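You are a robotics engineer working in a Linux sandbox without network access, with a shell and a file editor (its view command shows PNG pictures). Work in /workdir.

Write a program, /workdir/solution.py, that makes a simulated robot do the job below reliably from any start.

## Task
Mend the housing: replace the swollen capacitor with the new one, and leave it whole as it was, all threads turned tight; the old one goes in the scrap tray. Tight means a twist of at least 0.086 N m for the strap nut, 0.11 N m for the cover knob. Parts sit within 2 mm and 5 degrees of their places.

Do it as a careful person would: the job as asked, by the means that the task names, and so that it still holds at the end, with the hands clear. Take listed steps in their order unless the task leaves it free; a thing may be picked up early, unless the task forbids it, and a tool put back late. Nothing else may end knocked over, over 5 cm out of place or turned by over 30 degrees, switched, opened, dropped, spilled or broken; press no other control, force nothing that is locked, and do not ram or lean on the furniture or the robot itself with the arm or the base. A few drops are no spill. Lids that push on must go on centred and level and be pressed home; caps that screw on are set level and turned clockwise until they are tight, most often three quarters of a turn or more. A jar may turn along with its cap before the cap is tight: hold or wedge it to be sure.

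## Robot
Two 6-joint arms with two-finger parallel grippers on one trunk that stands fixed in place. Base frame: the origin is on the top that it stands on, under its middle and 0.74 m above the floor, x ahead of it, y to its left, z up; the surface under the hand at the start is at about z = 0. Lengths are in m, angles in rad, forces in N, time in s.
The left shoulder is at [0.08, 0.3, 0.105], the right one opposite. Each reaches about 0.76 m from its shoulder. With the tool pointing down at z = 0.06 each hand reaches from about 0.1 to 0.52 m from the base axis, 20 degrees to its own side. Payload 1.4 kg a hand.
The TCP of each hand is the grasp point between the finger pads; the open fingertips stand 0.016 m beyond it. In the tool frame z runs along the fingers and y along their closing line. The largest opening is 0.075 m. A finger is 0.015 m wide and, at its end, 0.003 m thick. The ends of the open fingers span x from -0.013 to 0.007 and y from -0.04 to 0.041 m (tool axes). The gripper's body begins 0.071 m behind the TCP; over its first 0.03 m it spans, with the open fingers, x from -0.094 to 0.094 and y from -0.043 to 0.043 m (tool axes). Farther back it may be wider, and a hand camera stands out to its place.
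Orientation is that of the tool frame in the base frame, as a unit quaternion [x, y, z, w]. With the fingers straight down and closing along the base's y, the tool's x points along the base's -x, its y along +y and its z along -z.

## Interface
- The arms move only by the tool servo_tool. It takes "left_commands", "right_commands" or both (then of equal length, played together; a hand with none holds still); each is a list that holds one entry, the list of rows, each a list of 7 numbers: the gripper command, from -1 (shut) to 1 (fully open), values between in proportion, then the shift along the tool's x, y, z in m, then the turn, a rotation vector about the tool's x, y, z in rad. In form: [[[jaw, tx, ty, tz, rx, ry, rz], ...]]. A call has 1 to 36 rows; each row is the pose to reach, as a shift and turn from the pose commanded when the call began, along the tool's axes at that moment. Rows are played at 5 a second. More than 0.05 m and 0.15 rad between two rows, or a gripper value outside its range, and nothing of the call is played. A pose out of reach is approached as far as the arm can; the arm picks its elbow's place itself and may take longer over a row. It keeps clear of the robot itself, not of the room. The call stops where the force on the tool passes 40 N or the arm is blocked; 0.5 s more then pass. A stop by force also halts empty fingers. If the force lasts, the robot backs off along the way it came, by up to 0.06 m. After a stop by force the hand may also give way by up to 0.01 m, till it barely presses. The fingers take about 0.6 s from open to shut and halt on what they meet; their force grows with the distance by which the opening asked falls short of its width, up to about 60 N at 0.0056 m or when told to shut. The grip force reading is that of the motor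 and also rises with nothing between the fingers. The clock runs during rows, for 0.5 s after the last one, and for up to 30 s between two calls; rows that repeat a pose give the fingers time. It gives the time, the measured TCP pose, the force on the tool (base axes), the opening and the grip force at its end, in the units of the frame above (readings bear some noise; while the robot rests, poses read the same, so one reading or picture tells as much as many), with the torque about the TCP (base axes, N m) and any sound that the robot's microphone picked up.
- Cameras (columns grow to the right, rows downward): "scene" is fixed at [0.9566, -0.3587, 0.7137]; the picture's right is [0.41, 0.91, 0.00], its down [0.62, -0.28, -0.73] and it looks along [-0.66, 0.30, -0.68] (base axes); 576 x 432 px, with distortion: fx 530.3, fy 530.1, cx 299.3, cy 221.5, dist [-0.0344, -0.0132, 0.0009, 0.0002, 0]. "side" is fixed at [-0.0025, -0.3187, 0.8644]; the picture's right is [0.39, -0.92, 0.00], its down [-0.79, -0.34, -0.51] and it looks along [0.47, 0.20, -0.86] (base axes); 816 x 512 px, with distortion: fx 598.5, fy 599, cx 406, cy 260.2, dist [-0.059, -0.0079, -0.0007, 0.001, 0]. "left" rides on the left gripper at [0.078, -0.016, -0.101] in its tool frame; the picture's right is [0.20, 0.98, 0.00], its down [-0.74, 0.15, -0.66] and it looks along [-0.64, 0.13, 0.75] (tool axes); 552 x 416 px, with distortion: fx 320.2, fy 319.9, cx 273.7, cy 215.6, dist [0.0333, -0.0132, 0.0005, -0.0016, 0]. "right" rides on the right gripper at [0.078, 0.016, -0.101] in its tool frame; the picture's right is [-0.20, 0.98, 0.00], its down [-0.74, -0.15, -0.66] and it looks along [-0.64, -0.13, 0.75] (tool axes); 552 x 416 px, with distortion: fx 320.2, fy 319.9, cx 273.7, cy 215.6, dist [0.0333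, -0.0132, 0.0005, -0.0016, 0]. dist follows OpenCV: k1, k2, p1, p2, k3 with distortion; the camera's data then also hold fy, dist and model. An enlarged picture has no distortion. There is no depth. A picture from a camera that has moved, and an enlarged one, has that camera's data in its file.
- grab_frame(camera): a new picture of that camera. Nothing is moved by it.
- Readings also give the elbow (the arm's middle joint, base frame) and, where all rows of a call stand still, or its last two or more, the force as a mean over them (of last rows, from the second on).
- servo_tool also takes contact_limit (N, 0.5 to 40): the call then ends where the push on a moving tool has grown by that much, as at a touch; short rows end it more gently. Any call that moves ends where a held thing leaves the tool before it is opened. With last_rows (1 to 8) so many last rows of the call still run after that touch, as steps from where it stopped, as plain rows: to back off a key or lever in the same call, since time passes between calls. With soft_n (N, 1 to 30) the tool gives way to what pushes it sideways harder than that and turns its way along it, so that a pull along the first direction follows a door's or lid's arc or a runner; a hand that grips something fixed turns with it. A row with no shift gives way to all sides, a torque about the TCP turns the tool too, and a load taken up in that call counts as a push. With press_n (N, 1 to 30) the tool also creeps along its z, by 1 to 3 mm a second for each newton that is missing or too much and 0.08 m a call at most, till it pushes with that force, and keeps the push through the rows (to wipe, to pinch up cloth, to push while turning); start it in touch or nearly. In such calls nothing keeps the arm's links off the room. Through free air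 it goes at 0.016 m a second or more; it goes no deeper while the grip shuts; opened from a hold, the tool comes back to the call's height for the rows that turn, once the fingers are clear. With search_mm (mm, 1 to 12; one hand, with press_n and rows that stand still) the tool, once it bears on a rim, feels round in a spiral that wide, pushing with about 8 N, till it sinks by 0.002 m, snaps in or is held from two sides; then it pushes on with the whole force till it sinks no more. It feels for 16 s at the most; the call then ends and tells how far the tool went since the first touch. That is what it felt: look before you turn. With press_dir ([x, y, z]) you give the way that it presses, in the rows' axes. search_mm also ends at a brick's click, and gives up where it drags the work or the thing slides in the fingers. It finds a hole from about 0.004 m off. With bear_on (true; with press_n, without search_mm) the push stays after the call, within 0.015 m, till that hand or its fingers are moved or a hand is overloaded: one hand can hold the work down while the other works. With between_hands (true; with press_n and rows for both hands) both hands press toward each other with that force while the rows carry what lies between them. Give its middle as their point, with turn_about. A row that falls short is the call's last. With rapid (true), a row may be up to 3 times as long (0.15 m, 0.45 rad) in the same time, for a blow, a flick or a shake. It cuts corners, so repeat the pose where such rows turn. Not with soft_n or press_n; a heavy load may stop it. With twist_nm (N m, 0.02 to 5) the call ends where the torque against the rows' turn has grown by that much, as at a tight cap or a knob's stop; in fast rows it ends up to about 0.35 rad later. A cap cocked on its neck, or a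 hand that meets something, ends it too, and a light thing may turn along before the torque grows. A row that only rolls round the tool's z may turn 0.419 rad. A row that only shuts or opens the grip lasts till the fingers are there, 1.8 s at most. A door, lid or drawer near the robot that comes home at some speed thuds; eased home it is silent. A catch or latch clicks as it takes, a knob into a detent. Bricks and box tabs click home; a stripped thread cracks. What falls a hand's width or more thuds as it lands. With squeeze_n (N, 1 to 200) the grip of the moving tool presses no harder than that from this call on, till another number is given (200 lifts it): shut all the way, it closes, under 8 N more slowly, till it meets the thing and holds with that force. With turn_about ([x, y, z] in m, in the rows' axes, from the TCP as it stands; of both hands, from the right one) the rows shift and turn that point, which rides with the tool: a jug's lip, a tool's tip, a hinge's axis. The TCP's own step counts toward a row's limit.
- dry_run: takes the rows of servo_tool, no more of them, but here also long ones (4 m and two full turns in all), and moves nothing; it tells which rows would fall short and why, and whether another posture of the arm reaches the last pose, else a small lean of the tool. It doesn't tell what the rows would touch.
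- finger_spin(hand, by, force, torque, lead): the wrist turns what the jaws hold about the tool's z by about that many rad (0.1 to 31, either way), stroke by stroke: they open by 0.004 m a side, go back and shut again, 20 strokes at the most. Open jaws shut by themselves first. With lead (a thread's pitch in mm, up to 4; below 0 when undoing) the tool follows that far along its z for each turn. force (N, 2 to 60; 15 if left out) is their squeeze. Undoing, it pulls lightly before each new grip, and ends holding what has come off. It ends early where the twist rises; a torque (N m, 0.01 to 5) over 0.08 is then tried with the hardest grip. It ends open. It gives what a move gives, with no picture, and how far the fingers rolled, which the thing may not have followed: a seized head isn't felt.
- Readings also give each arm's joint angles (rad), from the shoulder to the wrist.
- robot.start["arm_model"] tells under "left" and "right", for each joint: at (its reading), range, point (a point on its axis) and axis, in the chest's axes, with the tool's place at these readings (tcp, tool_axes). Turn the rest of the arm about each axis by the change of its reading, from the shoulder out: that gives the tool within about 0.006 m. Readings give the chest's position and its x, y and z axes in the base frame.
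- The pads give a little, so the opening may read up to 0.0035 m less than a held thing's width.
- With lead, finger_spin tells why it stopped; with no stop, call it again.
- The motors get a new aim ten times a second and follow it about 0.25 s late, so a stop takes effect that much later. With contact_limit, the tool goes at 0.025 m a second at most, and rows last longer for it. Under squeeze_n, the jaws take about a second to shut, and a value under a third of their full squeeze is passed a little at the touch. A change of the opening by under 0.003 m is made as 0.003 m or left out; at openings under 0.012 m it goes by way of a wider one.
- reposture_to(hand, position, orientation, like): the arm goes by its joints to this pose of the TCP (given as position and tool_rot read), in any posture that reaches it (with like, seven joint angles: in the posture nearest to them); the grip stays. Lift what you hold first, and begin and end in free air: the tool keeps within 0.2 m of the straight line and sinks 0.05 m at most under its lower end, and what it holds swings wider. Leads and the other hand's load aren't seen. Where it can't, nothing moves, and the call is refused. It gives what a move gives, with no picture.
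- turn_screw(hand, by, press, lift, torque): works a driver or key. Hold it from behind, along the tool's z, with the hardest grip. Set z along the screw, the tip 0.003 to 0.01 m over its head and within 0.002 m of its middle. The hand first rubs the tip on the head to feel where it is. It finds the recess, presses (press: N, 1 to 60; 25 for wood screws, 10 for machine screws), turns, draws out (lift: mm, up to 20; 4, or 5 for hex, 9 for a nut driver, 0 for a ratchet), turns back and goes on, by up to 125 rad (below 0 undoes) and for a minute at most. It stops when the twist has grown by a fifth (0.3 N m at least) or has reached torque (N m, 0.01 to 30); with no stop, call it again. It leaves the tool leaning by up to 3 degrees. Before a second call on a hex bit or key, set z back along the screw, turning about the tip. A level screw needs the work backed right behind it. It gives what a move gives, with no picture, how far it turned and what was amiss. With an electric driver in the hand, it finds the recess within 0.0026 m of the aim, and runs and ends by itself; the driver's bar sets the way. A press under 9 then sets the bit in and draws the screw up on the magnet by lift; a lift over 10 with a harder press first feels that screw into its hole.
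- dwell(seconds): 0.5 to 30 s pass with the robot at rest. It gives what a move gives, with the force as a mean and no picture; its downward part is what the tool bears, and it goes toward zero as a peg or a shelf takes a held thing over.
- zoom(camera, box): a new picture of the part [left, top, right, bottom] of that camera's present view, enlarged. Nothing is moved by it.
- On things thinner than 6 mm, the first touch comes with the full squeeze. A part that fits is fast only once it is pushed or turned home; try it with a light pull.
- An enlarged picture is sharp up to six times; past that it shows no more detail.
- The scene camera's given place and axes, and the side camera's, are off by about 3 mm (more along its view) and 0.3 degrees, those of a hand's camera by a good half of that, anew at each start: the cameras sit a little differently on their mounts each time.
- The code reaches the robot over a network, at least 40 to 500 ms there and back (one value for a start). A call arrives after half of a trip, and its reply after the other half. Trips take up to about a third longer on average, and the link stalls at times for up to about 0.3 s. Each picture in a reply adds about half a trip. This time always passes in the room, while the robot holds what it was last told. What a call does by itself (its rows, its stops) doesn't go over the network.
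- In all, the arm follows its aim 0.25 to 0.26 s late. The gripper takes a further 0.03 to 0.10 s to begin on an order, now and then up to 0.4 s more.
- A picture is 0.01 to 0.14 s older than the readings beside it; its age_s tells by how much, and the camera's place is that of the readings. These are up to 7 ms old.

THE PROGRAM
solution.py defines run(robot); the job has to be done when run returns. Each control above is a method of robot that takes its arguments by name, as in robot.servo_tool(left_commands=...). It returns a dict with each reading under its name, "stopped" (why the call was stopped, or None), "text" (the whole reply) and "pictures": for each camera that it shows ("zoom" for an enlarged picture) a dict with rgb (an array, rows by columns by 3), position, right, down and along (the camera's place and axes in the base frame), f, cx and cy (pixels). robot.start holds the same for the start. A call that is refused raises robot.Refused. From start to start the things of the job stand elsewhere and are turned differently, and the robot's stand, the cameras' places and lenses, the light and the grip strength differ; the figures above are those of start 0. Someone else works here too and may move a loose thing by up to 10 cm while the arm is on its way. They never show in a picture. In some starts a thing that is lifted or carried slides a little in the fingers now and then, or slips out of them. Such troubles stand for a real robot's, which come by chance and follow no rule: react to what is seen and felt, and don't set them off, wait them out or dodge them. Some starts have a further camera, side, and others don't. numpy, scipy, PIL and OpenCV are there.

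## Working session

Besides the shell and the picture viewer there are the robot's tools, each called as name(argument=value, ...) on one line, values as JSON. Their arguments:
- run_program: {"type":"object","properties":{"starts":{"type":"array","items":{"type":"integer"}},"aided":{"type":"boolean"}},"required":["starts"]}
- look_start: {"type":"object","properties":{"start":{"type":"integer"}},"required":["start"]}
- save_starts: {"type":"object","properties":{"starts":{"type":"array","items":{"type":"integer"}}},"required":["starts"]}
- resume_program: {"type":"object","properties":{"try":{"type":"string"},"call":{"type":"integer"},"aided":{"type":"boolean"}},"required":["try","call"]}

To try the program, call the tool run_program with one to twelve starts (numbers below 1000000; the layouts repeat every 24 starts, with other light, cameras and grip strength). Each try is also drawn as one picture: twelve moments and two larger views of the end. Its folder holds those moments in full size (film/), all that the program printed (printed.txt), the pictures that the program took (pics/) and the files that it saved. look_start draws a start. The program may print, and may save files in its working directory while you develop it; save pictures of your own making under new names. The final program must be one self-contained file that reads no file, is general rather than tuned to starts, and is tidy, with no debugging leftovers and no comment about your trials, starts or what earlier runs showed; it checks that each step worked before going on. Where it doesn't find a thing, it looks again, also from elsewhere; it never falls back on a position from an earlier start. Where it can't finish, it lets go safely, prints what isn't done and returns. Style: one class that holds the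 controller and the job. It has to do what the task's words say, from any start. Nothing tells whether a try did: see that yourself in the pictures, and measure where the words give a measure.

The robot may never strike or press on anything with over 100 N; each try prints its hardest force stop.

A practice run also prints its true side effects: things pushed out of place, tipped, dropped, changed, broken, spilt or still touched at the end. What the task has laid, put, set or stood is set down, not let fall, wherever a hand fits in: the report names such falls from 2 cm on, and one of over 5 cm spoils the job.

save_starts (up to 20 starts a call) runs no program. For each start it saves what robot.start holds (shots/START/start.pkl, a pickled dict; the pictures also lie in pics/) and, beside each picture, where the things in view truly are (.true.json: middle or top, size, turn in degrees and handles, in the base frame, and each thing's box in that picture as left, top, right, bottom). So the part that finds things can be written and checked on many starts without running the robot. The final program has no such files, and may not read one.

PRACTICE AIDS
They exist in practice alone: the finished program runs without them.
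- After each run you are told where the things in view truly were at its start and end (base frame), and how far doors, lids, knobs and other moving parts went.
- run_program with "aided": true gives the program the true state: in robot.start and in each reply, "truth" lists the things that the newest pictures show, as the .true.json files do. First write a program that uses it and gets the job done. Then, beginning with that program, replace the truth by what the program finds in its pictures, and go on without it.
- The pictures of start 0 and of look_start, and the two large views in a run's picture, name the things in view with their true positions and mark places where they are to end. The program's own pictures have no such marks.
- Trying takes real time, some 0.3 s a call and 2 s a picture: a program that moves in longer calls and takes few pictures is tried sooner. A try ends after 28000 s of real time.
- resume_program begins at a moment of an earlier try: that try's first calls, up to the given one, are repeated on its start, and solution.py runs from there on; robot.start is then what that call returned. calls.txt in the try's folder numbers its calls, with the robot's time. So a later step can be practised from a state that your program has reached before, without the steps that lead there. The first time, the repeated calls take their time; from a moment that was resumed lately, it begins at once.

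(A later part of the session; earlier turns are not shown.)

```bash
cd /workdir; wc -l src/*.py; ls runs | tail -15; grep -n "" runs/055_start47/trace.txt | tail -80 | cut -c1-200
```

```text
   165 src/a_geom.py
   324 src/b_vision.py
   111 src/c_world.py
   308 src/d_parts.py
   309 src/e_control.py
   248 src/f_plan.py
   292 src/g_find.py
   649 src/h_skills.py
  2406 total
054_start54
054_start6
054_start78
055_start102
055_start31
055_start41
055_start42
055_start43
055_start45
055_start47
055_start54
055_start55
055_start6
055_start69
055_start71
8:15 27   sight_housing  housing d[2.6 0.4 0. ] r[ 0.   0.  -2.2] sup 0.97 n129 v5 err[10.  3. -1.] mis 830
9:15 27 == STEP 3 find the new capacitor real 35
10:18 33   sight_flat  board d[ 3.5 -6.9  0. ] r[  -0.    -0.  -175.9] sup 0.77 n236 v6 err[ 7. -1.  0.]
11:19 33   make_out  new capacitor d[-4.6 17.4 22.2] r[89.3 42.9 36.4] sup 0.97 n120 v7 err[10.  3. -3.] tilt 97/98
12:19 33   spot  new capacitor d[-4.6 17.4 22.2] r[89.3 42.9 36.4] err[10.  3. -3.] tilt 97/98
13:19 33 == STEP 4 stand the new capacitor ready real 42
14:40 66   check_seat  new capacitor d[0. 0. 0.] r[0. 0. 0.] err[ 5.  8. -3.] tilt 97/97
15:43 72   sight_flat  board d[ 5.9 -5.6  0. ] r[0.  0.  2.4] sup 0.79 n243 v8 err[ 9. -0.  0.]
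16:44 72   make_out  new capacitor d[ 4.5 -6.   0.2] r[-0.2 -0.5  3.5] sup 0.94 n119 v9 err[11.  2. -3.] tilt 96/97
17:44 72   spot  new capacitor d[ 4.5 -6.   0.2] r[-0.2 -0.5  3.5] err[11.  2. -3.] tilt 96/97
18:50 85   sight  new capacitor d[ 1.4 -7.8 -4.2] r[0.7 2.5 1.6] sup 0.74 n99 v10 err[12. -5. -8.] tilt 99/97
19:53 89   sight  new capacitor d[-2.1 -0.6 -0.3] r[-0.1 -2.5 -2.1] sup 0.92 n124 v11 err[10. -6. -7.] tilt 97/97
20:55 92  grasp new capacitor lean 56 r 677 elbow 0.73 tip [-0.  -1.2 20.5] [ 27.5  -4.7 -96. ]
21:57 96    gap 36.4/37.0
22:60 99   sight_held  new capacitor d[-2.8 -0.   3.9] r[0.  0.2 0.1] sup 0.94 n84 v12
23:62 107   sight_held  new capacitor d[-0.9  0.1  1.4] r[-0.  -0.3  0. ] sup 0.96 n84 v13
24:64 111   press 4 -> -4.1 off [-1.9 -1.5] F [0.5 0.8 1.6] <genexpr>
25:65 112   press 9 -> -4.4 off [-0.8 -2.2] F [-1.4 -0.1  3.6] <genexpr>
26:65 112  release new capacitor table [ 545.7 -288.5    9.2] tilt 90
27:69 116   sight  new capacitor d[-0.4 -0.1 -3.2] r[-9.3 -3.   0.9] sup 0.98 n138 v14 err[12.  1. -3.] tilt 87/90
28:72 123   sight  new capacitor d[ 6.  -4.5  7.9] r[-1.2 -5.5 -0.4] sup 0.97 n102 v15 err[18. -3.  4.] tilt 91/90
29:74 125   sight False new capacitor d[0. 0. 0.] r[0. 0. 0.] sup 0.99 n102 v16 err[18. -3.  4.] tilt 91/90
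30:74 125 !! Mishap the new capacitor is not where it was @ prepare>stand_up>pick
31:78 129   check_seat  new capacitor d[0. 0. 0.] r[0. 0. 0.] err[18. -3.  4.] tilt 91/90
32:82 134   make_out  new capacitor d[-9.6  6.3 -4.8] r[4.3 2.5 1.4] sup 0.93 n138 v18 err[ 9.  3. -1.] tilt 91/90
33:82 134   spot  new capacitor d[-9.6  6.3 -4.8] r[4.3 2.5 1.4] err[ 9.  3. -1.] tilt 91/90
34:86 142   sight  new capacitor d[ 9.9 -6.9  5.3] r[-4.3 -2.8 -1.5] sup 0.97 n102 v19 err[18. -4.  4.] tilt 91/90
35:88 144   sight  new capacitor d[-2.5 -0.6 -1.5] r[-0.2  0.8  1.4] sup 0.99 n102 v20 err[16. -5.  3.] tilt 90/90
36:93 150  grasp new capacitor lean 51 r 464 elbow 2.01 tip [ 0.3  1.1 21.7] [-99.8   6.6   0.2]
37:94 152    gap 37.7/37.5
38:96 153   sight_held  new capacitor d[ 1.3 -1.2  5.8] r[ 3.4  5.5 -2.3] sup 0.96 n49 v21
39:98 157   sight_held  new capacitor d[ 0.7  1.1 -0.4] r[-2.1  0.9 -0.3] sup 0.98 n49 v22
40:100 160   press 4 -> 3.3 off [4.2 4.1] F [-2.5 -1.   5.8] <genexpr>
41:100 160  release new capacitor table [ 315.1 -306.5   13. ] tilt 80
42:104 164   sight  new capacitor d[1.5 2.  2.6] r[ 1.5 -3.5  1.8] sup 0.82 n102 v23 err[18. -6.  8.] tilt 83/90
43:107 168   sight  new capacitor d[-0.6 -0.1  0.1] r[-0.6  0.1 -0.5] sup 0.85 n102 v24 err[17. -6.  8.] tilt 83/90
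44:109 170   sight  new capacitor d[-1.   0.8 -6.2] r[-4.9  4.3  2.5] sup 0.89 n102 v25 err[17. -6.  4.] tilt 76/90
45:116 179  grasp new capacitor lean 45 r 237 elbow 2.51 tip [-1.8  1.  24.6] [-100.     2.1   -0.3]
46:118 182    gap 37.4/37.5
47:121 186   sight_held  new capacitor d[-2.3  0.  -0.5] r[ 0.   1.2 -0.2] sup 1.00 n48 v26
48:123 191   sight_held  new capacitor d[ 1.5 -0.4 -0.5] r[ 0.   1.2 -0.1] sup 0.86 n56 v27
49:125 195   press 4 -> 12.7 off [-3.5 -4.4] F [ 0.7  1.9 10. ] <genexpr>
50:126 196 !! Mishap the new capacitor did not come to rest on the table @ prepare>stand_up>set_down
51:131 205   sight_held  new capacitor d[ 0.6  0.5 -1.2] r[ 0.  -0.6  0. ] sup 0.92 n62 v28
52:134 210   press 4 -> 14.8 off [-5.1  4.4] F [ 3.  -1.5 12.1] <genexpr>
53:135 211 !! Mishap the new capacitor did not come to rest on the table @ prepare>stand_up>set_down
54:140 216   sight_held  new capacitor d[ 0.4  0.  -0.8] r[-0.  -0.4  0. ] sup 0.90 n64 v29
55:143 220   press 4 -> 16.3 off [-1.9  2.7] F [-0.6 -3.8 15.1] <genexpr>
56:145 223 !! Mishap the new capacitor did not come to rest on the table @ prepare>stand_up>set_down
57:150 228   sight_held  new capacitor d[ 0.2 -0.5 -0.4] r[ 0.  -0.1 -0.1] sup 0.88 n65 v30
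58:153 233   press 4 -> 18.3 off [4.3 7.4] F [-2.7 -3.6 16.2] <genexpr>
59:155 236 !! Mishap the new capacitor did not come to rest on the table @ prepare>stand_up>set_down
60:160 240   sight_held  new capacitor d[-1.1 -0.   0.1] r[ 0.  -1.3 -0. ] sup 0.89 n57 v31
61:163 245   press 4 -> 19.4 off [9.4 6. ] F [-4.6 -1.5 19.6] <genexpr>
62:165 248 !! Mishap the new capacitor did not come to rest on the table @ prepare>stand_up>set_down
63:170 253   sight_held  new capacitor d[ 1.4  0.5 -0.7] r[-0.   1.1  0.1] sup 0.89 n66 v32
64:172 257   press 4 -> 15.5 off [0.4 3.6] F [ 0.3 -3.2  9.8] <genexpr>
65:173 258 !! Mishap the new capacitor did not come to rest on the table @ prepare>stand_up>set_down
66:178 263   sight_held  new capacitor d[ 0.4 -0.  -0.4] r[-0.   0.3  0.2] sup 0.82 n66 v33
67:181 268   press 4 -> 19.3 off [3.2 3.1] F [-0.6 -3.7 13.9] <genexpr>
68:183 270 !! Mishap the new capacitor did not come to rest on the table @ prepare>stand_up>set_down
69:188 275   sight_held  new capacitor d[-0. -0. -0.] r[-0.   0.1  0. ] sup 0.77 n63 v34
70:191 280   press 4 -> 20.6 off [9.6 5.4] F [-2.3 -1.3 12.5] <genexpr>
71:192 282 !! Mishap the new capacitor did not come to rest on the table @ prepare>stand_up>set_down
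72:198 295   sight_held  new capacitor d[ 0.3 -0.  -0.4] r[-0.  0.  0.] sup 0.82 n66 v35
73:201 300   press 4 -> 14.4 off [-3.  -3.7] F [-0.2  2.7  9.1] <genexpr>
74:203 303 !! Mishap the new capacitor did not come to rest on the table @ prepare>stand_up>set_down
75:208 307   sight_held  new capacitor d[ 0.2  0.  -0.4] r[-0.  -0.2  0.1] sup 0.80 n64 v36
76:210 310   press 4 -> 15.5 off [ 2.2 -2.2] F [-2.3  2.   7.2] <genexpr>
77:211 312 !! Mishap the new capacitor did not come to rest on the table @ prepare>stand_up>set_down
78:216 316   sight_held  new capacitor d[-1.2  0.   0.1] r[ 0.  -1.5 -0. ] sup 0.80 n56 v37
79:218 320   press 4 -> 15.9 off [ 6.4 -2.9] F [-3.5  0.  10.3] <genexpr>
80:219 322 !! Mishap the new capacitor did not come to rest on the table @ prepare>stand_up>set_down
81:223 335   sight_held  new capacitor d[-0.2 -0.   2.3] r[ 0.  -1.6 -0. ] sup 0.79 n44 v38
82:226 340   press 4 -> 21.5 off [3.7 5.2] F [-2.7 -2.1 15. ] <genexpr>
83:231 346   sight_held  new capacitor d[-0.4  0.   0.4] r[ 0.  -0.2 -0. ] sup 0.89 n44 v39
84:234 352   press 4 -> 19.0 off [1.6 4.4] F [-2.3 -2.3 10.3] <genexpr>
85:238 363   sight_held  new capacitor d[-0.9  0.   1. ] r[-0.  -0.4  0. ] sup 0.89 n44 v40
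86:240 367   press 4 -> 12.4 off [ 1.7 -3. ] F [0.5 2.9 5.3] <genexpr>
87:242 372 == END
```

```bash
cd /workdir; sed -n 1,330p src/h_skills.py
```

```text
    # -------------------------------------------------------------- taking and leaving things

    def grasp(self, thing, width):
        """Shut the fingers on a thing and check that it is there; a thing that lies tumbled may be caught askew."""
        place, size = self.place(thing), thing.kind.size
        self.set_jaw(squeeze_n=thing.kind.squeeze)
        thing.square = abs(self.gap() - width) < 0.002 + 0.04 * width
        if not (thing.square or not self.standing(thing) and min(0.8 * size.min(), 0.7 * width) < self.gap() < np.linalg.norm(size)):
            self.missed(thing, width)
        local = inverse(self.tool()) @ place
        thing.width, thing.local = self.gap(), squared(thing.kind, local) if thing.square else local
        thing.holder, self.held = "hand", thing

    def missed(self, thing, width):
        """Draw back from a thing that the fingers did not get hold of."""
        self.set_jaw(min(WIDE, max(self.gap(), width) + 0.007))
        if thing.holder == "housing":
            self.rise(HOVER)
            self.sight_seated(thing)
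        else:
            thing.sure = False
            self.draw_back(self.backing(self.tool()))
        raise Mishap(f"the fingers missed the {thing.name}")

    def release(self, holder, place, opening):
        self.slide(self.tool())
        self.held.holder, self.held.local, self.held, self.barred = holder, place, None, []
        self.set_jaw(opening)

    def lose(self, thing):
        """Note that a thing has fallen from where it was."""
        thing.local, thing.holder, thing.sure, thing.fallen = flattened(self.place(thing)), "table", False, True
        self.held = None

    def pick(self, thing, goal, width, opening):
        """Pick a thing up from the table, following it with the camera on the way down."""
        self.set_jaw(opening)
        self.travel(shifted(goal, self.backing(goal)))
        for share, reach in ((0.45, 0.014), (0.0, 0.006)):
            before = self.place(thing)
            if not self.sight(thing, reach) and thing.doubts < 2:
                thing.sure, thing.doubts = False, thing.doubts + 1
                raise Mishap(f"the {thing.name} is not where it was")
            middle, turn = carry(before, thing.kind.middle), difference(self.place(thing), before)[3:]
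            if np.linalg.norm(turn * (1, 1, 0.6)) > 0.25:
                raise Mishap(f"the {thing.name} lies otherwise than it seemed")
            goal = shifted(about(middle, turn[2]) @ goal, self.middle(thing) - middle)
            aim = self.within_reach(goal)
            self.slide(shifted(aim, share * self.backing(aim)), 0.008)
        below, tolerance = (0.012, 3 * MM) if self.reach(aim[:3, 3]) > 0.55 and not self.standing(thing) else (0.0, 0.5 * MM)
        for _ in range(4):
            if self.off(aim, below) > tolerance:
                self.settle(shifted(aim, -below / 6 * EZ), 0.7 * MM, 1)
        thing.doubts = 0
        if self.off(aim, below) > 0.006 or not self.standing(thing):
            self.barred.append(self.joints())
        if self.off(aim, below) > 0.006:
            self.missed(thing, width)
        self.grasp(thing, width)
        self.barred = []
        self.draw_back(self.within_reach(shifted(self.tool(), self.backing(aim)))[:3, 3] - self.tool()[:3, 3])

    def set_down(self, plan, floor=0.0):
        """Lower the held thing until it bears on the floor, in the first pose that the plan gives for its grip, and let go."""
        thing = self.held
        opening = thing.width + (0.022 if thing.kind is COVER else 0.012)
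        goal = self.approach(plan(inverse(thing.local), opening), self.backing)
        if goal is None:
            raise Mishap(f"there is no place to leave the {thing.name}")
        before = thing.local
        seen = self.sight_held()
        if np.linalg.norm(difference(thing.local, before)[3:]) > 2 * DEG and (goal @ before)[2, 2] > 0.99:
            goal = self.approach([*islice(plan(inverse(thing.local), opening), 1), goal], self.backing)
        goal = shifted(goal, (floor - carry(goal @ thing.local, thing.kind.skin)[:, 2].min()) * EZ)
        self.slide(shifted(goal, 0.012 * EZ), 0.015)
        heights = (self.press(goal, depth, 0.004) + depth for depth in (0.004, 0.009, 0.014))
        bears = any(height > 0.0025 for height in heights)
        if not bears or self.tool()[2, 3] > goal[2, 3] + 0.01:
            self.bare &= np.linalg.norm((self.cells - goal[:3, 3])[:, :2], axis=1) > (0.05 if bears else 0.09)
            self.barred.append(self.joints())
            self.draw_back(self.backing(goal))
            raise Mishap(f"the {thing.name} did not come to rest on the table")
        place = self.place(thing)
        if seen and place[2, 2] > np.cos(thing.kind.tilts[-1] + 0.14):
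            place = shifted(flattened(place), carry(place, thing.kind.skin)[:, 2].min() * EZ)
        self.release("table", place, opening)
        thing.sure = seen
        self.draw_back(self.backing(goal))

    def park(self):
        """Leave the held thing upright on the table, if possible where the camera will see it as the hand comes back."""
        thing = self.held
        spots, solids = self.spots(thing, self.middle(thing)), self.obstacles(thing)

        def plan(grip, opening):
            for goal in self.landings(thing, grip, EZ, spots[:20], opening):
                if self.unscreened(goal, carry(goal @ inverse(grip), thing.kind.middle), solids):
                    yield goal
            yield from self.standings(thing, grip, spots, opening)
            yield from self.landings(thing, grip, -grip[:3, 2], spots, opening)

        self.set_down(plan)

    def standing(self, thing):
        return thing.local[2, 2] > 0.9999

    def first_grip(self, thing):
        """The best way to pick up a thing as it lies, with nothing else between the fingers; in a tight place they may brush its neighbours."""
        others, grips = self.obstacles(thing), self.rough_grips(thing)
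        hollow = thing.kind is COVER and thing.local[2, 2] < -0.8
        solids = others + ([(thing.local @ place, size) for place, size in CUP] if hollow else self.solids(thing))
        uprights = [(place, size) for place, size in others if place[2, 3] > 0.02]
        floor = min(0.0, carry(self.place(thing), thing.kind.skin)[:, 2].min()) + 2.5 * MM
        for margin, elbow, share in ((2 * MM, 0.55, 1), (MM, 0.0, 1), (0.5 * MM, 0.0, 0.55), (-1.5 * MM, 0.0, 0.45), (-3 * MM, 0.0, 0.45)):
            for goal, width, opening in grips:
                opening = width + share * (opening - width)
                if (self.access(goal, self.backing(goal), opening, solids, margin, floor, elbow)
                        and clearance(carry(goal, self.hand_points(width)), others) > min(margin, -MM)
                        and all(clearance(carry(goal, self.hand_points(part * width)), uprights) > min(margin, 0) for part in (0, 0.5))):
                    return goal, width, opening
        if self.barred:
            self.barred = []
            return self.first_grip(thing)
        thing.sure = False
        raise Mishap(f"the {thing.name} lies where the hand cannot take it")

    def fitting_grip(self, thing):
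        """A pose in which the hand can take a standing part so as to fit it, and the turn that it will have on its seat; or None."""
        place, kind, solids = self.place(thing), thing.kind, self.obstacles(thing)
        leans = self.turning_range(thing)[:1] if kind.pitch else None
        goals = [goal for goal in self.holds(thing, place, leans)
                 if self.access(goal, self.backing(goal), kind.opening, solids, 2 * MM, place[2, 3] + 2 * MM, 0.4)]
        goals.sort(key=lambda goal: not self.unscreened(goal, self.middle(thing), solids))
        return next(((goal, turn) for turn, goal in product((0, np.pi) if kind.period else ROLLS, goals) if kind.pitch
                     or self.fits_seat(thing, self.home(thing) @ upright(CENTRE, turn) @ inverse(place) @ goal)), None)

    def righting(self, thing):
        """A plan for leaving a thing upright where the hand can take it again, or else lying so that it can be stood up."""
        spots, solids, kind = self.spots(thing, self.housing()[:3, 3]), self.obstacles(thing), thing.kind
        up = self.place(thing)[2, :3]
        back = (up if abs(up[2]) < 0.7 else -thing.local[2, :3]) * (1, 1, 0)
        sides = sorted((EY, -EY) + (EX, -EX) * (kind is not STRAP), key=lambda axis: -axis @ back)[:2] if kind.period else [unit(back)]

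        def plan(grip, opening):
            for goal in self.standings(thing, grip, spots, opening, 0.006) if thing.square or len(kind.tilts) > 1 else ():
                holds = self.holds(thing, flattened(goal @ inverse(grip)), (0.2,))
                if any(abs(wrap(facing(hold) - self.outward(hold[:3, 3]))) < 1.75
                       and self.access(hold, self.backing(hold), kind.opening, solids, 0.008) for hold in holds):
                    yield goal
            for side in sides:
                awkward, toward = [], unit(np.cross(side, np.cross(side, grip[:3, 2])))
                for tilt in (0, -0.2) if kind is COVER else (0, 0.2, 0.42) + (0.92,) * (kind is STRAP):
                    for goal in self.landings(thing, grip, unit(side + np.tan(tilt) * toward), spots, opening):
                        place = goal @ inverse(grip)
                        waist = carry(place, kind.waist) + 0.008 * EZ
                        steep, plumb = tip_at(waist, heading(-place[:3, 2]), 51 * DEG), tip_at(waist, heading(place[:3, 2]))
                        turn = max(1.1, abs(wrap(facing(steep) - self.outward(steep[:3, 3]))))
                        room = next((room for room in (0.02, 0.008) if self.access(steep, self.backing(steep), opening, solids, room)), 0)
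                        if turn == 1.1 and room == 0.02:
                            yield goal
                        else:
                            cost = -20 * room if room else 0.4 if self.access(plumb, self.backing(plumb), opening, solids, 0.008, elbow=0.4) else 1.2
                            awkward.append((turn + abs(tilt) + cost, goal))
                yield from (goal for _, goal in sorted(awkward, key=lambda option: option[0]))
            yield from self.landings(thing, grip, -grip[:3, 2], spots, opening)
        return plan

    def stand_up(self, thing, handy):
        """See to it that a thing stands upright where handy finds a use for it, and give what that finds."""
        for _ in range(8):
            if not self.held:
                if not thing.sure:
                    self.locate(thing)
                if thing.kind.pitch and thing.fallen and self.standing(thing):
                    self.check_face(thing)
                if self.standing(thing) and (found := handy(thing)):
                    return found
                self.pick(thing, *self.first_grip(thing))
                self.sight_held()
            self.set_down(self.righting(thing))
            thing.sure = thing.sure and self.sight(thing)
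        raise Mishap(f"the {thing.name} does not stay upright")

    def fetch(self, thing):
        """Pick a part up from the table in a grip with which it can be fitted."""
        goal, thing.turn = self.stand_up(thing, self.fitting_grip)
        self.pick(thing, goal, thing.kind.width, thing.kind.opening + 0.004)

    # -------------------------------------------------------------- working in the housing

    def reach_into(self, thing, aim):
        """Bring the open fingers round a part of the housing, never pushing on where they land on something; aim gives their pose."""
        self.set_jaw(thing.kind.opening)
        self.travel(shifted(aim(), HOVER * EZ))
        for _ in range(4):
            self.check_housing()
            self.slide(shifted(aim(), 0.014 * EZ), 0.01)
            self.settle(shifted(aim(), 0.014 * EZ), 0.7 * MM, 2)
            if self.press(aim(), 0, 0.005) < 0.003:
                return self.settle(aim(), tries=2)
            self.rise(HOVER - 0.005)
        raise Mishap(f"the fingers do not get round the {thing.name}")

    def draw_out(self, thing):
        """Lift the held part straight off its seat, pulling harder step by step if it sticks."""
        start = self.tool()
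        clear = self.home(thing)[2, 3] + thing.kind.entry + 0.008 - self.place(thing)[2, 3]
        for pull, pace in ((0.012, 0.003), (0.017, 0.05), (0.022, 0.05), (0.027, 0.05)):
            self.slide(self.within_reach(shifted(start, pull * EZ)), pace, bound=True)
            if self.tool()[2, 3] > start[2, 3] + 0.007:
                return self.rise(max(start[2, 3] + clear - self.tool()[2, 3], 0.003))
        self.slide(start, bound=True)
        self.release("housing", thing.seat, thing.kind.opening)
        raise Mishap(f"the {thing.name} does not come off")

    def lift_off(self, thing):
        goal = next((goal for goal in self.holds(thing, self.home(thing)) if self.fits_seat(thing, goal)), None)
        if goal is None:
            raise Unfinished(f"the hand cannot get at the {thing.name}")
        grip = inverse(self.housing()) @ goal
        self.reach_into(thing, lambda: self.housing() @ grip)
        self.grasp(thing, thing.kind.width)
        self.draw_out(thing)

    def stroke(self, thing, grip, start, end, rise, pull=0.0, arch=0.0, step=0.27, **options):
        """Turn the hand round a thread from one yaw to another, holding its part at grip and following its rise."""
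        axis, count = self.place_on_thread(thing), int(abs(end - start) / step) + 1
        steps = [(share, arch * min(1, 4 * share, 4 - 4 * share)) for share in np.linspace(0, 1, count + 1)[1:]]
        steps += [(1, pull / 2), (1, pull)] if pull else []
        poses = [upright(axis + (share * rise + extra) * EZ, start + share * (end - start)) @ grip for share, extra in steps]
        return self.follow(poses, **({"rapid": True} if step > 0.14 else {}), **options)

    def regrip(self, thing, grip, yaw, look):
        """Bring the open fingers round a nut or the knob at this yaw, for the next stroke."""
        def aim():
            return upright(self.place_on_thread(thing), yaw) @ grip

        if self.off(upright(self.place_on_thread(thing), self.hand_yaw()) @ grip) < 0.008:
            self.stroke(thing, grip, self.hand_yaw(), yaw, 0, arch=0.004, jaw=jaw_for(thing.kind.opening))
            if self.off(aim()) < 0.004:
                if look:
                    self.check_housing()
                self.settle(aim(), MM, 1)
                if self.off(aim()) < 0.003:
                    return
            self.rise(HOVER)
        self.reach_into(thing, aim)

    def place_on_thread(self, thing):
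        return self.home(thing)[:3, 3] + thing.raised * EZ

    def unscrew(self, thing):
        """Turn a nut or the knob until it comes off in the fingers."""
        kind = thing.kind
        lean, first, last = self.turning_range(thing)
        grip, rise = tip_at(kind.hold * EZ, 0, lean), kind.pitch * (last - first) / (2 * np.pi)
        for count in range(int(3 * kind.rest / rise)):
            self.regrip(thing, grip, first, count % 4 == 1)
            pull = 0.006 * (thing.raised + rise > 0.55 * kind.rest)
            self.stroke(thing, grip, first, last, rise, pull, jaw=-1.0, bound=True, squeeze_n=kind.squeeze)
            if self.gap() < 0.7 * kind.width:
                self.missed(thing, kind.width)
            thing.raised = min(thing.raised + rise, kind.rest)
            if pull and self.comes_up(upright(self.place_on_thread(thing), last) @ grip):
                thing.holder, thing.local, thing.width, thing.square, self.held = "hand", inverse(grip), self.gap(), True, thing
                return self.draw_out(thing)
        raise Unfinished(f"the {thing.name} does not come loose")

    def comes_up(self, goal):
        """Whether the hand, which pulls lightly at a part on its thread, has risen from goal; in doubt it pulls a little harder."""
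        height = self.tool()[2, 3] - goal[2, 3]
        if 1.7 * MM < height < 4.5 * MM:
            height = self.press(goal, -0.01)
            if height < 4.5 * MM:
                self.press(goal, 0)
        return height >= 4.5 * MM

    def take_off(self, thing):
        if thing.holder == "housing":
            (self.unscrew if thing.kind.pitch else self.lift_off)(thing)
        if thing.holder == "hand":
            self.park()
        elif thing.fallen:
            self.stand_up(thing, self.out_of_the_way)
        if not (self.closed() or self.yaw_known):
            self.study_housing()

    def out_of_the_way(self, thing):
        return np.linalg.norm((self.middle(thing) - self.housing()[:3, 3])[:2]) > 0.078 + thing.kind.size[0] / 2

    def scrap(self, thing):
        """Pull the old capacitor and set it down in the tray."""
        tray = self.things["tray"]
        if thing.holder == "housing":
            self.lift_off(thing)
        elif thing.holder == "table":
            self.locate(thing)
            if self.in_tray(thing):
                return
            self.pick(thing, *self.first_grip(thing))
        self.locate(tray)
        self.set_down(self.binning(thing), 0.004)
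        self.reserved.pop(thing.name, None)

    def in_tray(self, thing):
        return (np.abs(carry(inverse(self.place(self.things["tray"])), self.middle(thing))[:2]) < (0.06, 0.05)).all()

    def binning(self, thing):
        """A plan for leaving a capacitor in the tray, as squarely on one of its faces and as near the middle as the arm can."""
        tray = self.things["tray"]
        offsets = sorted(([x, y, 0.004] for x in np.linspace(-0.032, 0.032, 5) for y in np.linspace(-0.022, 0.022, 3)), key=np.linalg.norm)
        walls = self.solids(tray)[1:]

        def plan(grip, opening):
            face = min(np.vstack([np.eye(3), -np.eye(3)]), key=lambda axis: axis @ grip[:3, 2])
            for tilt in np.r_[np.arange(0, 1.3, 0.15), -0.2, -0.4, -0.6]:
                up = np.cos(tilt) * face + np.sin(tilt) * unit(np.cross(face, np.cross(face, grip[:3, 0])))
                for goal in self.landings(thing, grip, up, carry(self.place(tray), offsets), opening, 0.006):
                    if clearance(carry(goal @ inverse(grip), thing.kind.skin), walls) > 0.008:
                        yield goal
        return plan

    def seat(self, thing, aim, rests):
        """Lower the held part onto its seat, feeling round for it; aim gives the part's place, rests whether it has got there."""
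        kind = thing.kind
        over = (kind.entry + 0.006) * EZ
        self.travel(shifted(aim() @ inverse(thing.local), over + 0.002 * EZ))
        for count in range(3 if kind is COVER else 7):
            if count % 2 == 0:
```

```bash
cd /workdir; sed -n 330,650p src/h_skills.py
```

```text
            if count % 2 == 0:
                view = self.look(self.place(thing)[:3, 3] * (1, 1, 0) + 0.05 * EZ, 0.075) if kind is not COVER else None
                if not self.sight_held():
                    break
                if view and not self.sight_housing(view=view):
                    self.check_housing()
            goal = aim() @ inverse(thing.local)
            if count:
                thing.misses += 1
                goal = shifted(goal, PROBES[thing.misses % len(PROBES)] * (1.1 * MM if kind is CAPACITOR else 1.5 * MM))
            if self.straight(goal) is None:
                break
            self.slide(shifted(goal, over - 0.003 * EZ), 0.005)
            self.settle(shifted(goal, over - 0.003 * EZ), 0.35 * MM)
            if rests(goal):
                return
            self.slide(shifted(self.tool(), (goal[2, 3] - self.tool()[2, 3]) * EZ + over), 0.008, bound=True)
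        self.park()
        if kind.pitch and thing.fallen and self.standing(thing):
            thing.local = overturned(kind, thing.local)
        raise Mishap(f"the {thing.name} does not go onto its seat")

    def press(self, goal, depth, pace=0.003):
        """Push down to this depth under goal, and give the height over goal at which the hand comes to rest."""
        self.slide(shifted(goal, -depth * EZ), pace, bound=True)
        return self.tool()[2, 3] - goal[2, 3]

    def plug_in(self, goal):
        """Press the capacitor into its socket; tells whether it has snapped in or holds against a light pull."""
        self.sounds = ""
        height = self.press(goal, 0.007)
        if height > CAPACITOR.entry + 0.4 * MM or height > CAPACITOR.entry - MM and self.press(goal, 0.013) > height - MM:
            return False
        if self.press(goal, 0.022) < 2.5 * MM and "snap" in self.sounds:
            return True
        return self.press(goal, 0.03) < 2.5 * MM and ("snap" in self.sounds or self.press(goal, -0.007) < 0.003)

    def hang_on(self, goal):
        """Lower the strap over its studs; tells whether it lies on the pillars."""
        return self.press(goal, -0.007) < STRAP.entry - 2.2 * MM and self.press(goal, 0.003) < 1.8 * MM

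    def close(self, goal):
        """Lower the cover over the post, and rock it about the post in a spiral until its skirt finds the rim; tells whether it did."""
        if self.press(goal, -0.03, 0.01) > 0.034 or self.press(goal, -0.014, 0.005) > 0.018:
            return False
        boss, light = carry(self.home(self.held), COVER.hold * EZ), shifted(goal, MM * EZ)
        self.press(light, 0)
        for turns in np.split(np.sqrt(np.arange(1, 85) * 7.0), 6):
            if self.tool()[2, 3] < goal[2, 3] + 3.2 * MM:
                break
            self.follow([pose(boss, rot(0.13 * DEG * turn * level(turn))) @ pose(-boss) @ light for turn in turns], bound=True)
        return self.press(goal, 0.003) < 2.8 * MM

    def fit(self, thing):
        """Put the held capacitor, strap or cover in its place."""
        rests = self.plug_in if thing.kind is CAPACITOR else self.hang_on if thing.kind is STRAP else self.close
        self.seat(thing, lambda: self.home(thing) @ upright(CENTRE, thing.turn), rests)
        self.release("housing", thing.seat, thing.kind.opening)

    def start_thread(self, thing):
        """Set the held nut or knob on its thread and turn it until the thread holds it."""
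        kind = thing.kind
        _, first, last = self.turning_range(thing)

        def aim():
            return upright(self.home(thing)[:3, 3], last - facing(inverse(thing.local)))

        def rests(goal):
            height = self.press(shifted(goal, kind.rest * EZ), 0.003)
            if height > 0.003:
                return False
            thing.raised = kind.rest + height
            start = self.hand_yaw()
            grip = inverse(upright(self.place_on_thread(thing), start)) @ self.tool()
            thing.holder, thing.local, held, self.held = "housing", thing.seat, thing.local, None
            self.stroke(thing, shifted(grip, -0.002 * EZ), start, first, 0, 0.009, bound=True)
            thing.holder, thing.local, self.held = "hand", held, thing
            if self.tool()[2, 3] < (self.place_on_thread(thing) + grip[:3, 3])[2] + 0.0035:
                return True
            self.slide(shifted(self.tool(), 0.005 * EZ))
            self.stroke(thing, shifted(grip, 0.012 * EZ), first, last, 0)
            return False

        self.seat(thing, aim, rests)
        thing.raised = kind.rest - kind.pitch * (last - first) / (2 * np.pi)
        self.release("housing", thing.seat, kind.opening)

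    def resists(self, thing, grip, yaw, squeeze):
        """Turn a thread on from this yaw in short steps until it bears its full twist; tells whether it does."""
        self.set_jaw(squeeze_n=squeeze)
        if self.gap() < 0.7 * thing.kind.width:
            self.missed(thing, thing.kind.width)
        for start in yaw - 0.12 * np.arange(9):
            self.stroke(thing, grip, start, start - 0.12, 0, step=0.1, bound=True)
            if -self.value("wrist_torque") @ self.tool()[:3, 2] > thing.kind.twist:
                return True
        return False

    def tighten(self, thing):
        """Turn a nut or the knob down until a twist stops the hand, and then on until it is felt to be tight."""
        kind = thing.kind
        lean, first, last = self.turning_range(thing)
        grip, hard, stopped = tip_at(kind.hold * EZ, 0, lean), 0, None
        for count in range(int(3 * kind.rest / kind.pitch * 2 * np.pi / (last - first))):
            self.regrip(thing, grip, last, count % 4 == 1)
            squeeze = 40 if hard < 5 else 60
            if stopped:
                if self.resists(thing, grip, last, squeeze):
                    return self.set_jaw(kind.opening)
                stopped = None
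            else:
                drop = min(thing.raised, kind.pitch * (last - first) / (2 * np.pi))
                loose = thing.raised - drop > 0.8 * kind.pitch
                options = dict(squeeze_n=kind.squeeze) if loose else dict(squeeze_n=squeeze, step=0.135, twist_nm=0.7 * kind.twist)
                stopped = self.stroke(thing, grip, last, first, -drop, jaw=-1.0, bound=True, **options) or hard > 6
                if self.gap() < 0.7 * kind.width:
                    self.missed(thing, kind.width)
            thing.raised = max(0.0, thing.raised - kind.pitch * (last - self.hand_yaw()) / (2 * np.pi))
            hard += not thing.raised
        raise Unfinished(f"the {thing.name} does not get tight")

    def put_on(self, thing):
        """Fit a part, and take it off again for another try if it is seen not to sit right."""
        if thing.holder != "housing":
            self.fetch(thing)
            (self.start_thread if thing.kind.pitch else self.fit)(thing)
        if thing.kind.pitch:
            self.tighten(thing)
        self.rise(HOVER)
        height, tilt = self.sight_seated(thing)
        if height > 2.5 * MM or tilt > 5 * DEG:
            thing.raised = min(max(height, 0.0), thing.kind.rest)
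            self.take_off(thing)
            raise Mishap(f"the {thing.name} did not sit right")
        self.reserved.pop(thing.name, None)

    # -------------------------------------------------------------- the whole job

    def lookouts(self):
        """High poses of the hand from which its camera overlooks the table."""
        base = self.arm.points[0] * (1, 1, 0)
        inward = -np.sign(base[1])
        goals = (self.steepest(base + 0.28 * level(inward * turn) + 0.4 * EZ, roll) for turn in (0.0, 0.9, -0.9, 1.7) for roll in (1.8, -1.8))
        return (goal for goal in goals if goal is not None)

    def take_stock(self):
        """Find the things, moving the arms out of the way and looking from the hands where some are hidden."""
        views = self.room_views()
        missing = self.survey(views)
        near = self.middle(self.things["housing"]) if "housing" in self.things else CENTRE
        for self.arm in sorted(self.arms.values(), key=lambda arm: self.reach(near, arm)):
            for goal in self.lookouts() if missing else ():
                self.travel(goal)
                missing = self.survey(self.room_views()) and self.survey([self.look()])
                if not missing:
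                    break
        if set(missing) - {"leaflet"}:
            raise Unfinished(f"not found: {', '.join(missing)}")
        self.map_table(views)

    def choose_arm(self):
        """Take the arm that reaches everything best, and put the other out of its way."""
        points = np.array([self.middle(self.things[name]) for name in ("housing", "tray", "new capacitor")])
        arm, idle = sorted(self.arms.values(), key=lambda arm: (self.reach(points, arm) * (1.55, 1.03, 1)).max())
        hand = self.read_pose(idle)[:3, 3]
        if np.linalg.norm((points - hand)[:, :2], axis=1).min() < 0.27 and self.reach(points, idle).min() < 0.33:
            self.arm = idle
            turn = max(np.linspace(-1.6, 1.6, 9), key=lambda turn: np.linalg.norm(points - idle.points[0] - 0.25 * level(turn), axis=1).min())
            self.travel(self.steepest(idle.points[0] * (1, 1, 0) + 0.25 * level(turn) + 0.32 * EZ))
        self.arm = arm
        housing = self.things["housing"]
        arm.guess[SITE] = arm.fix[SITE] = (*housing.local[:2, 3], 0)
        housing.holder, housing.local = "housing", np.eye(4)
        for name, (kind, seat) in PARTS.items():
            self.things.setdefault(name, new_thing(name, kind, "housing", pose(seat))).seat = pose(seat)

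    def study_housing(self):
        """Look at the housing from several sides, which shows how the arm's readings err."""
        found, camera_known = 0, self.arm.lens_shift.any()
        self.set_jaw(WIDE)
        for rolls in ((0, 0.4, -0.4), (1.2, 0.8, 0.4), (-1.2, -0.8, -0.4), (0, 0.4, -0.4)):
            point = self.housing()[:3, 3] + (0.06 if found < 3 else 0.045) * EZ
            goal = next((goal for roll in rolls for goal in self.vantages(point, 0.1, [roll])), None)
            if goal is not None:
                self.travel(goal)
                camera_known = camera_known or self.find_camera()
                found += self.sight_housing(0.03 if found < 2 else 0.01)
        if found < 2:
            self.things["housing"].sure = False
            raise Mishap("the housing is not where it was")

    def find_housing(self):
        """Find the housing again after it has been moved."""
        self.withdraw()
        self.scan_housing(self.room_views())
        if self.held:
            self.park()
        self.set_jaw(WIDE)
        self.approach(self.vantages(self.housing()[:3, 3] + 0.06 * EZ, 0.15))
        self.scan_housing([self.look()])
        self.things["housing"].sure = True
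        self.study_housing()

    def recoil(self):
        """Let go of what is fixed, and lift the hand clear of where it was at work."""
        if not self.held and self.arm.jaw < 0 and self.gap() > (self.arm.jaw + 1) * WIDE / 2 + 0.003:
            self.set_jaw(self.gap() + 0.007)
        if self.tool()[2, 3] < 0.125:
            self.rise(HOVER)

    def attempt(self, step, *arguments):
        """Do a step, and do it again after a mishap."""
        for count in range(12):
            try:
                if count:
                    self.recoil()
                if "housing" in self.things and not self.things["housing"].sure:
                    self.find_housing()
                return step(*arguments)
            except Mishap as mishap:
                print(f"Trying again: {mishap}.")
                reason = mishap
        raise Unfinished(reason)

    def reserve(self):
        """Keep room for the hand at the tray and for the cover on the table."""
        old, cover = self.things["old capacitor"], self.things["cover"]
        goal = next(self.binning(old)(tip_at(CAPACITOR.hold * EZ, np.pi / 2, 0.1), 0.05), None)
        if goal is not None:
            self.reserved[old.name] = carry(goal, self.hand_points(0.05)), []
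        for spot in self.spots(cover, self.housing()[:3, 3])[:1]:
            self.reserved[cover.name] = np.zeros((0, 3)), self.solids(cover, pose(spot))

    def withdraw(self):
        """Take the hand up and away from everything."""
        base = self.arm.points[0] * (1, 1, 0)
        self.travel(self.steepest(base + 0.25 * level(self.outward(self.tool()[:3, 3])) + 0.22 * EZ))

    def find_spare(self, thing):
        """Find the new capacitor, and make sure of the board on or beside which it lies."""
        self.locate(thing)
        board = self.things.get("board") or new_thing("board", BOARD, sure=False)
        for count in range(2):
            if board.sure or count and self.approach(self.vantages(self.middle(board), 0.15)) is None:
                break
            view = self.look()
            feet = self.patches(board, view, self.middle(thing), 0.13)[:2]
            if not any(self.sight_flat(board, view, 0.04, foot) for foot in feet) and feet:
                if board.local is None or np.linalg.norm(self.middle(board) - feet[0]) > 0.05:
                    board.local = upright(feet[0])
            if board.local is None:
                break
            self.things["board"] = board

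    def pull_board(self, board, thing):
        """Pull the board a little nearer by its rails, together with the thing that lies on it."""
        rails = carry(board.local, 0.0205 * EZ)
        out, opening = self.outward(rails), 0.036
        yaw = out + wrap(heading(board.local[:3, 0]) - out, np.pi)
        goals = (tip_at(rails - short * level(yaw), yaw + skew, lean)
                 for skew, short, lean in product((0, 0.15, -0.15, 0.3, -0.3), (0.004, 0.012), np.arange(0.94, 0.7, -0.04)))
        goal = next((goal for goal in goals if self.access(goal, self.backing(goal), opening, self.obstacles(), 0.5 * MM, elbow=0.6)), None)
        if goal is None:
            return
        self.set_jaw(opening)
        self.travel(shifted(goal, self.backing(goal)))
        self.slide(goal, 0.008)
        self.settle(shifted(goal, -2 * MM * EZ), 2 * MM)
        self.set_jaw(squeeze_n=20)
        if self.gap() > 0.015:
            start = self.tool()
            self.slide(shifted(start, -self.leeway * level(out)), 0.004)
            shift = (self.tool() - start)[:3, 3] * (1, 1, 0)
            board.local, thing.local = shifted(board.local, shift), shifted(thing.local, shift)
            self.leeway -= np.linalg.norm(shift)
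        thing.sure = False
        self.set_jaw(opening)
        self.draw_back(self.backing(goal))

    def prepare(self):
        """Share out the room on the table, and stand the new capacitor ready."""
        new, board = self.things["new capacitor"], self.things.get("board")
        for _ in range(2):
            if board and self.leeway > 0.01 and self.reach(self.middle(new)) > FAR and distances(self.middle(new)[None], self.solids(board)[0]) < 0.018:
                self.pull_board(board, new)
        self.map_table(self.room_views())
        self.reserve()
        self.stand_up(new, lambda thing: self.reach(self.middle(thing)) < 0.45)
        holds = self.holds(new, self.place(new), (0.1,))
        self.reserved[new.name] = np.vstack([carry(hold, self.hand_points(0.05)) for hold in holds]), []

    def steps(self):
        names = list(PARTS)[:5]
        return ([("find the things", self.take_stock), ("choose an arm", self.choose_arm), ("measure the housing", self.study_housing),
                 ("find the new capacitor", self.find_spare, "new capacitor"), ("stand the new capacitor ready", self.prepare)]
                + [(f"take the {name} off", self.take_off, name) for name in names]
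                + [("put the old capacitor in the tray", self.scrap, "old capacitor")]
                + [(f"fit the {name}", self.put_on, name) for name in ["new capacitor"] + names[::-1]] + [("clear the hands", self.withdraw)])

    def give_up(self):
        """Leave what is held, and take the hand away."""
        for step in [self.recoil, self.park] * 3 + [self.withdraw]:
            with suppress(Unfinished, Mishap, self.robot.Refused):
                if self.held or step != self.park:
                    step()

    def mend(self):
        steps = self.steps()
        for index, (_, step, *names) in enumerate(steps):
            try:
                self.attempt(step, *(self.things[name] for name in names))
            except (Unfinished, self.robot.Refused) as reason:
                self.give_up()
                print(f"Stopped: {reason}. Not done: {'; '.join(words for words, *_ in steps[index:])}.")
                return
        print("The capacitor is replaced and the housing is closed and tight.")


def run(robot):
    Job(robot).mend()
```

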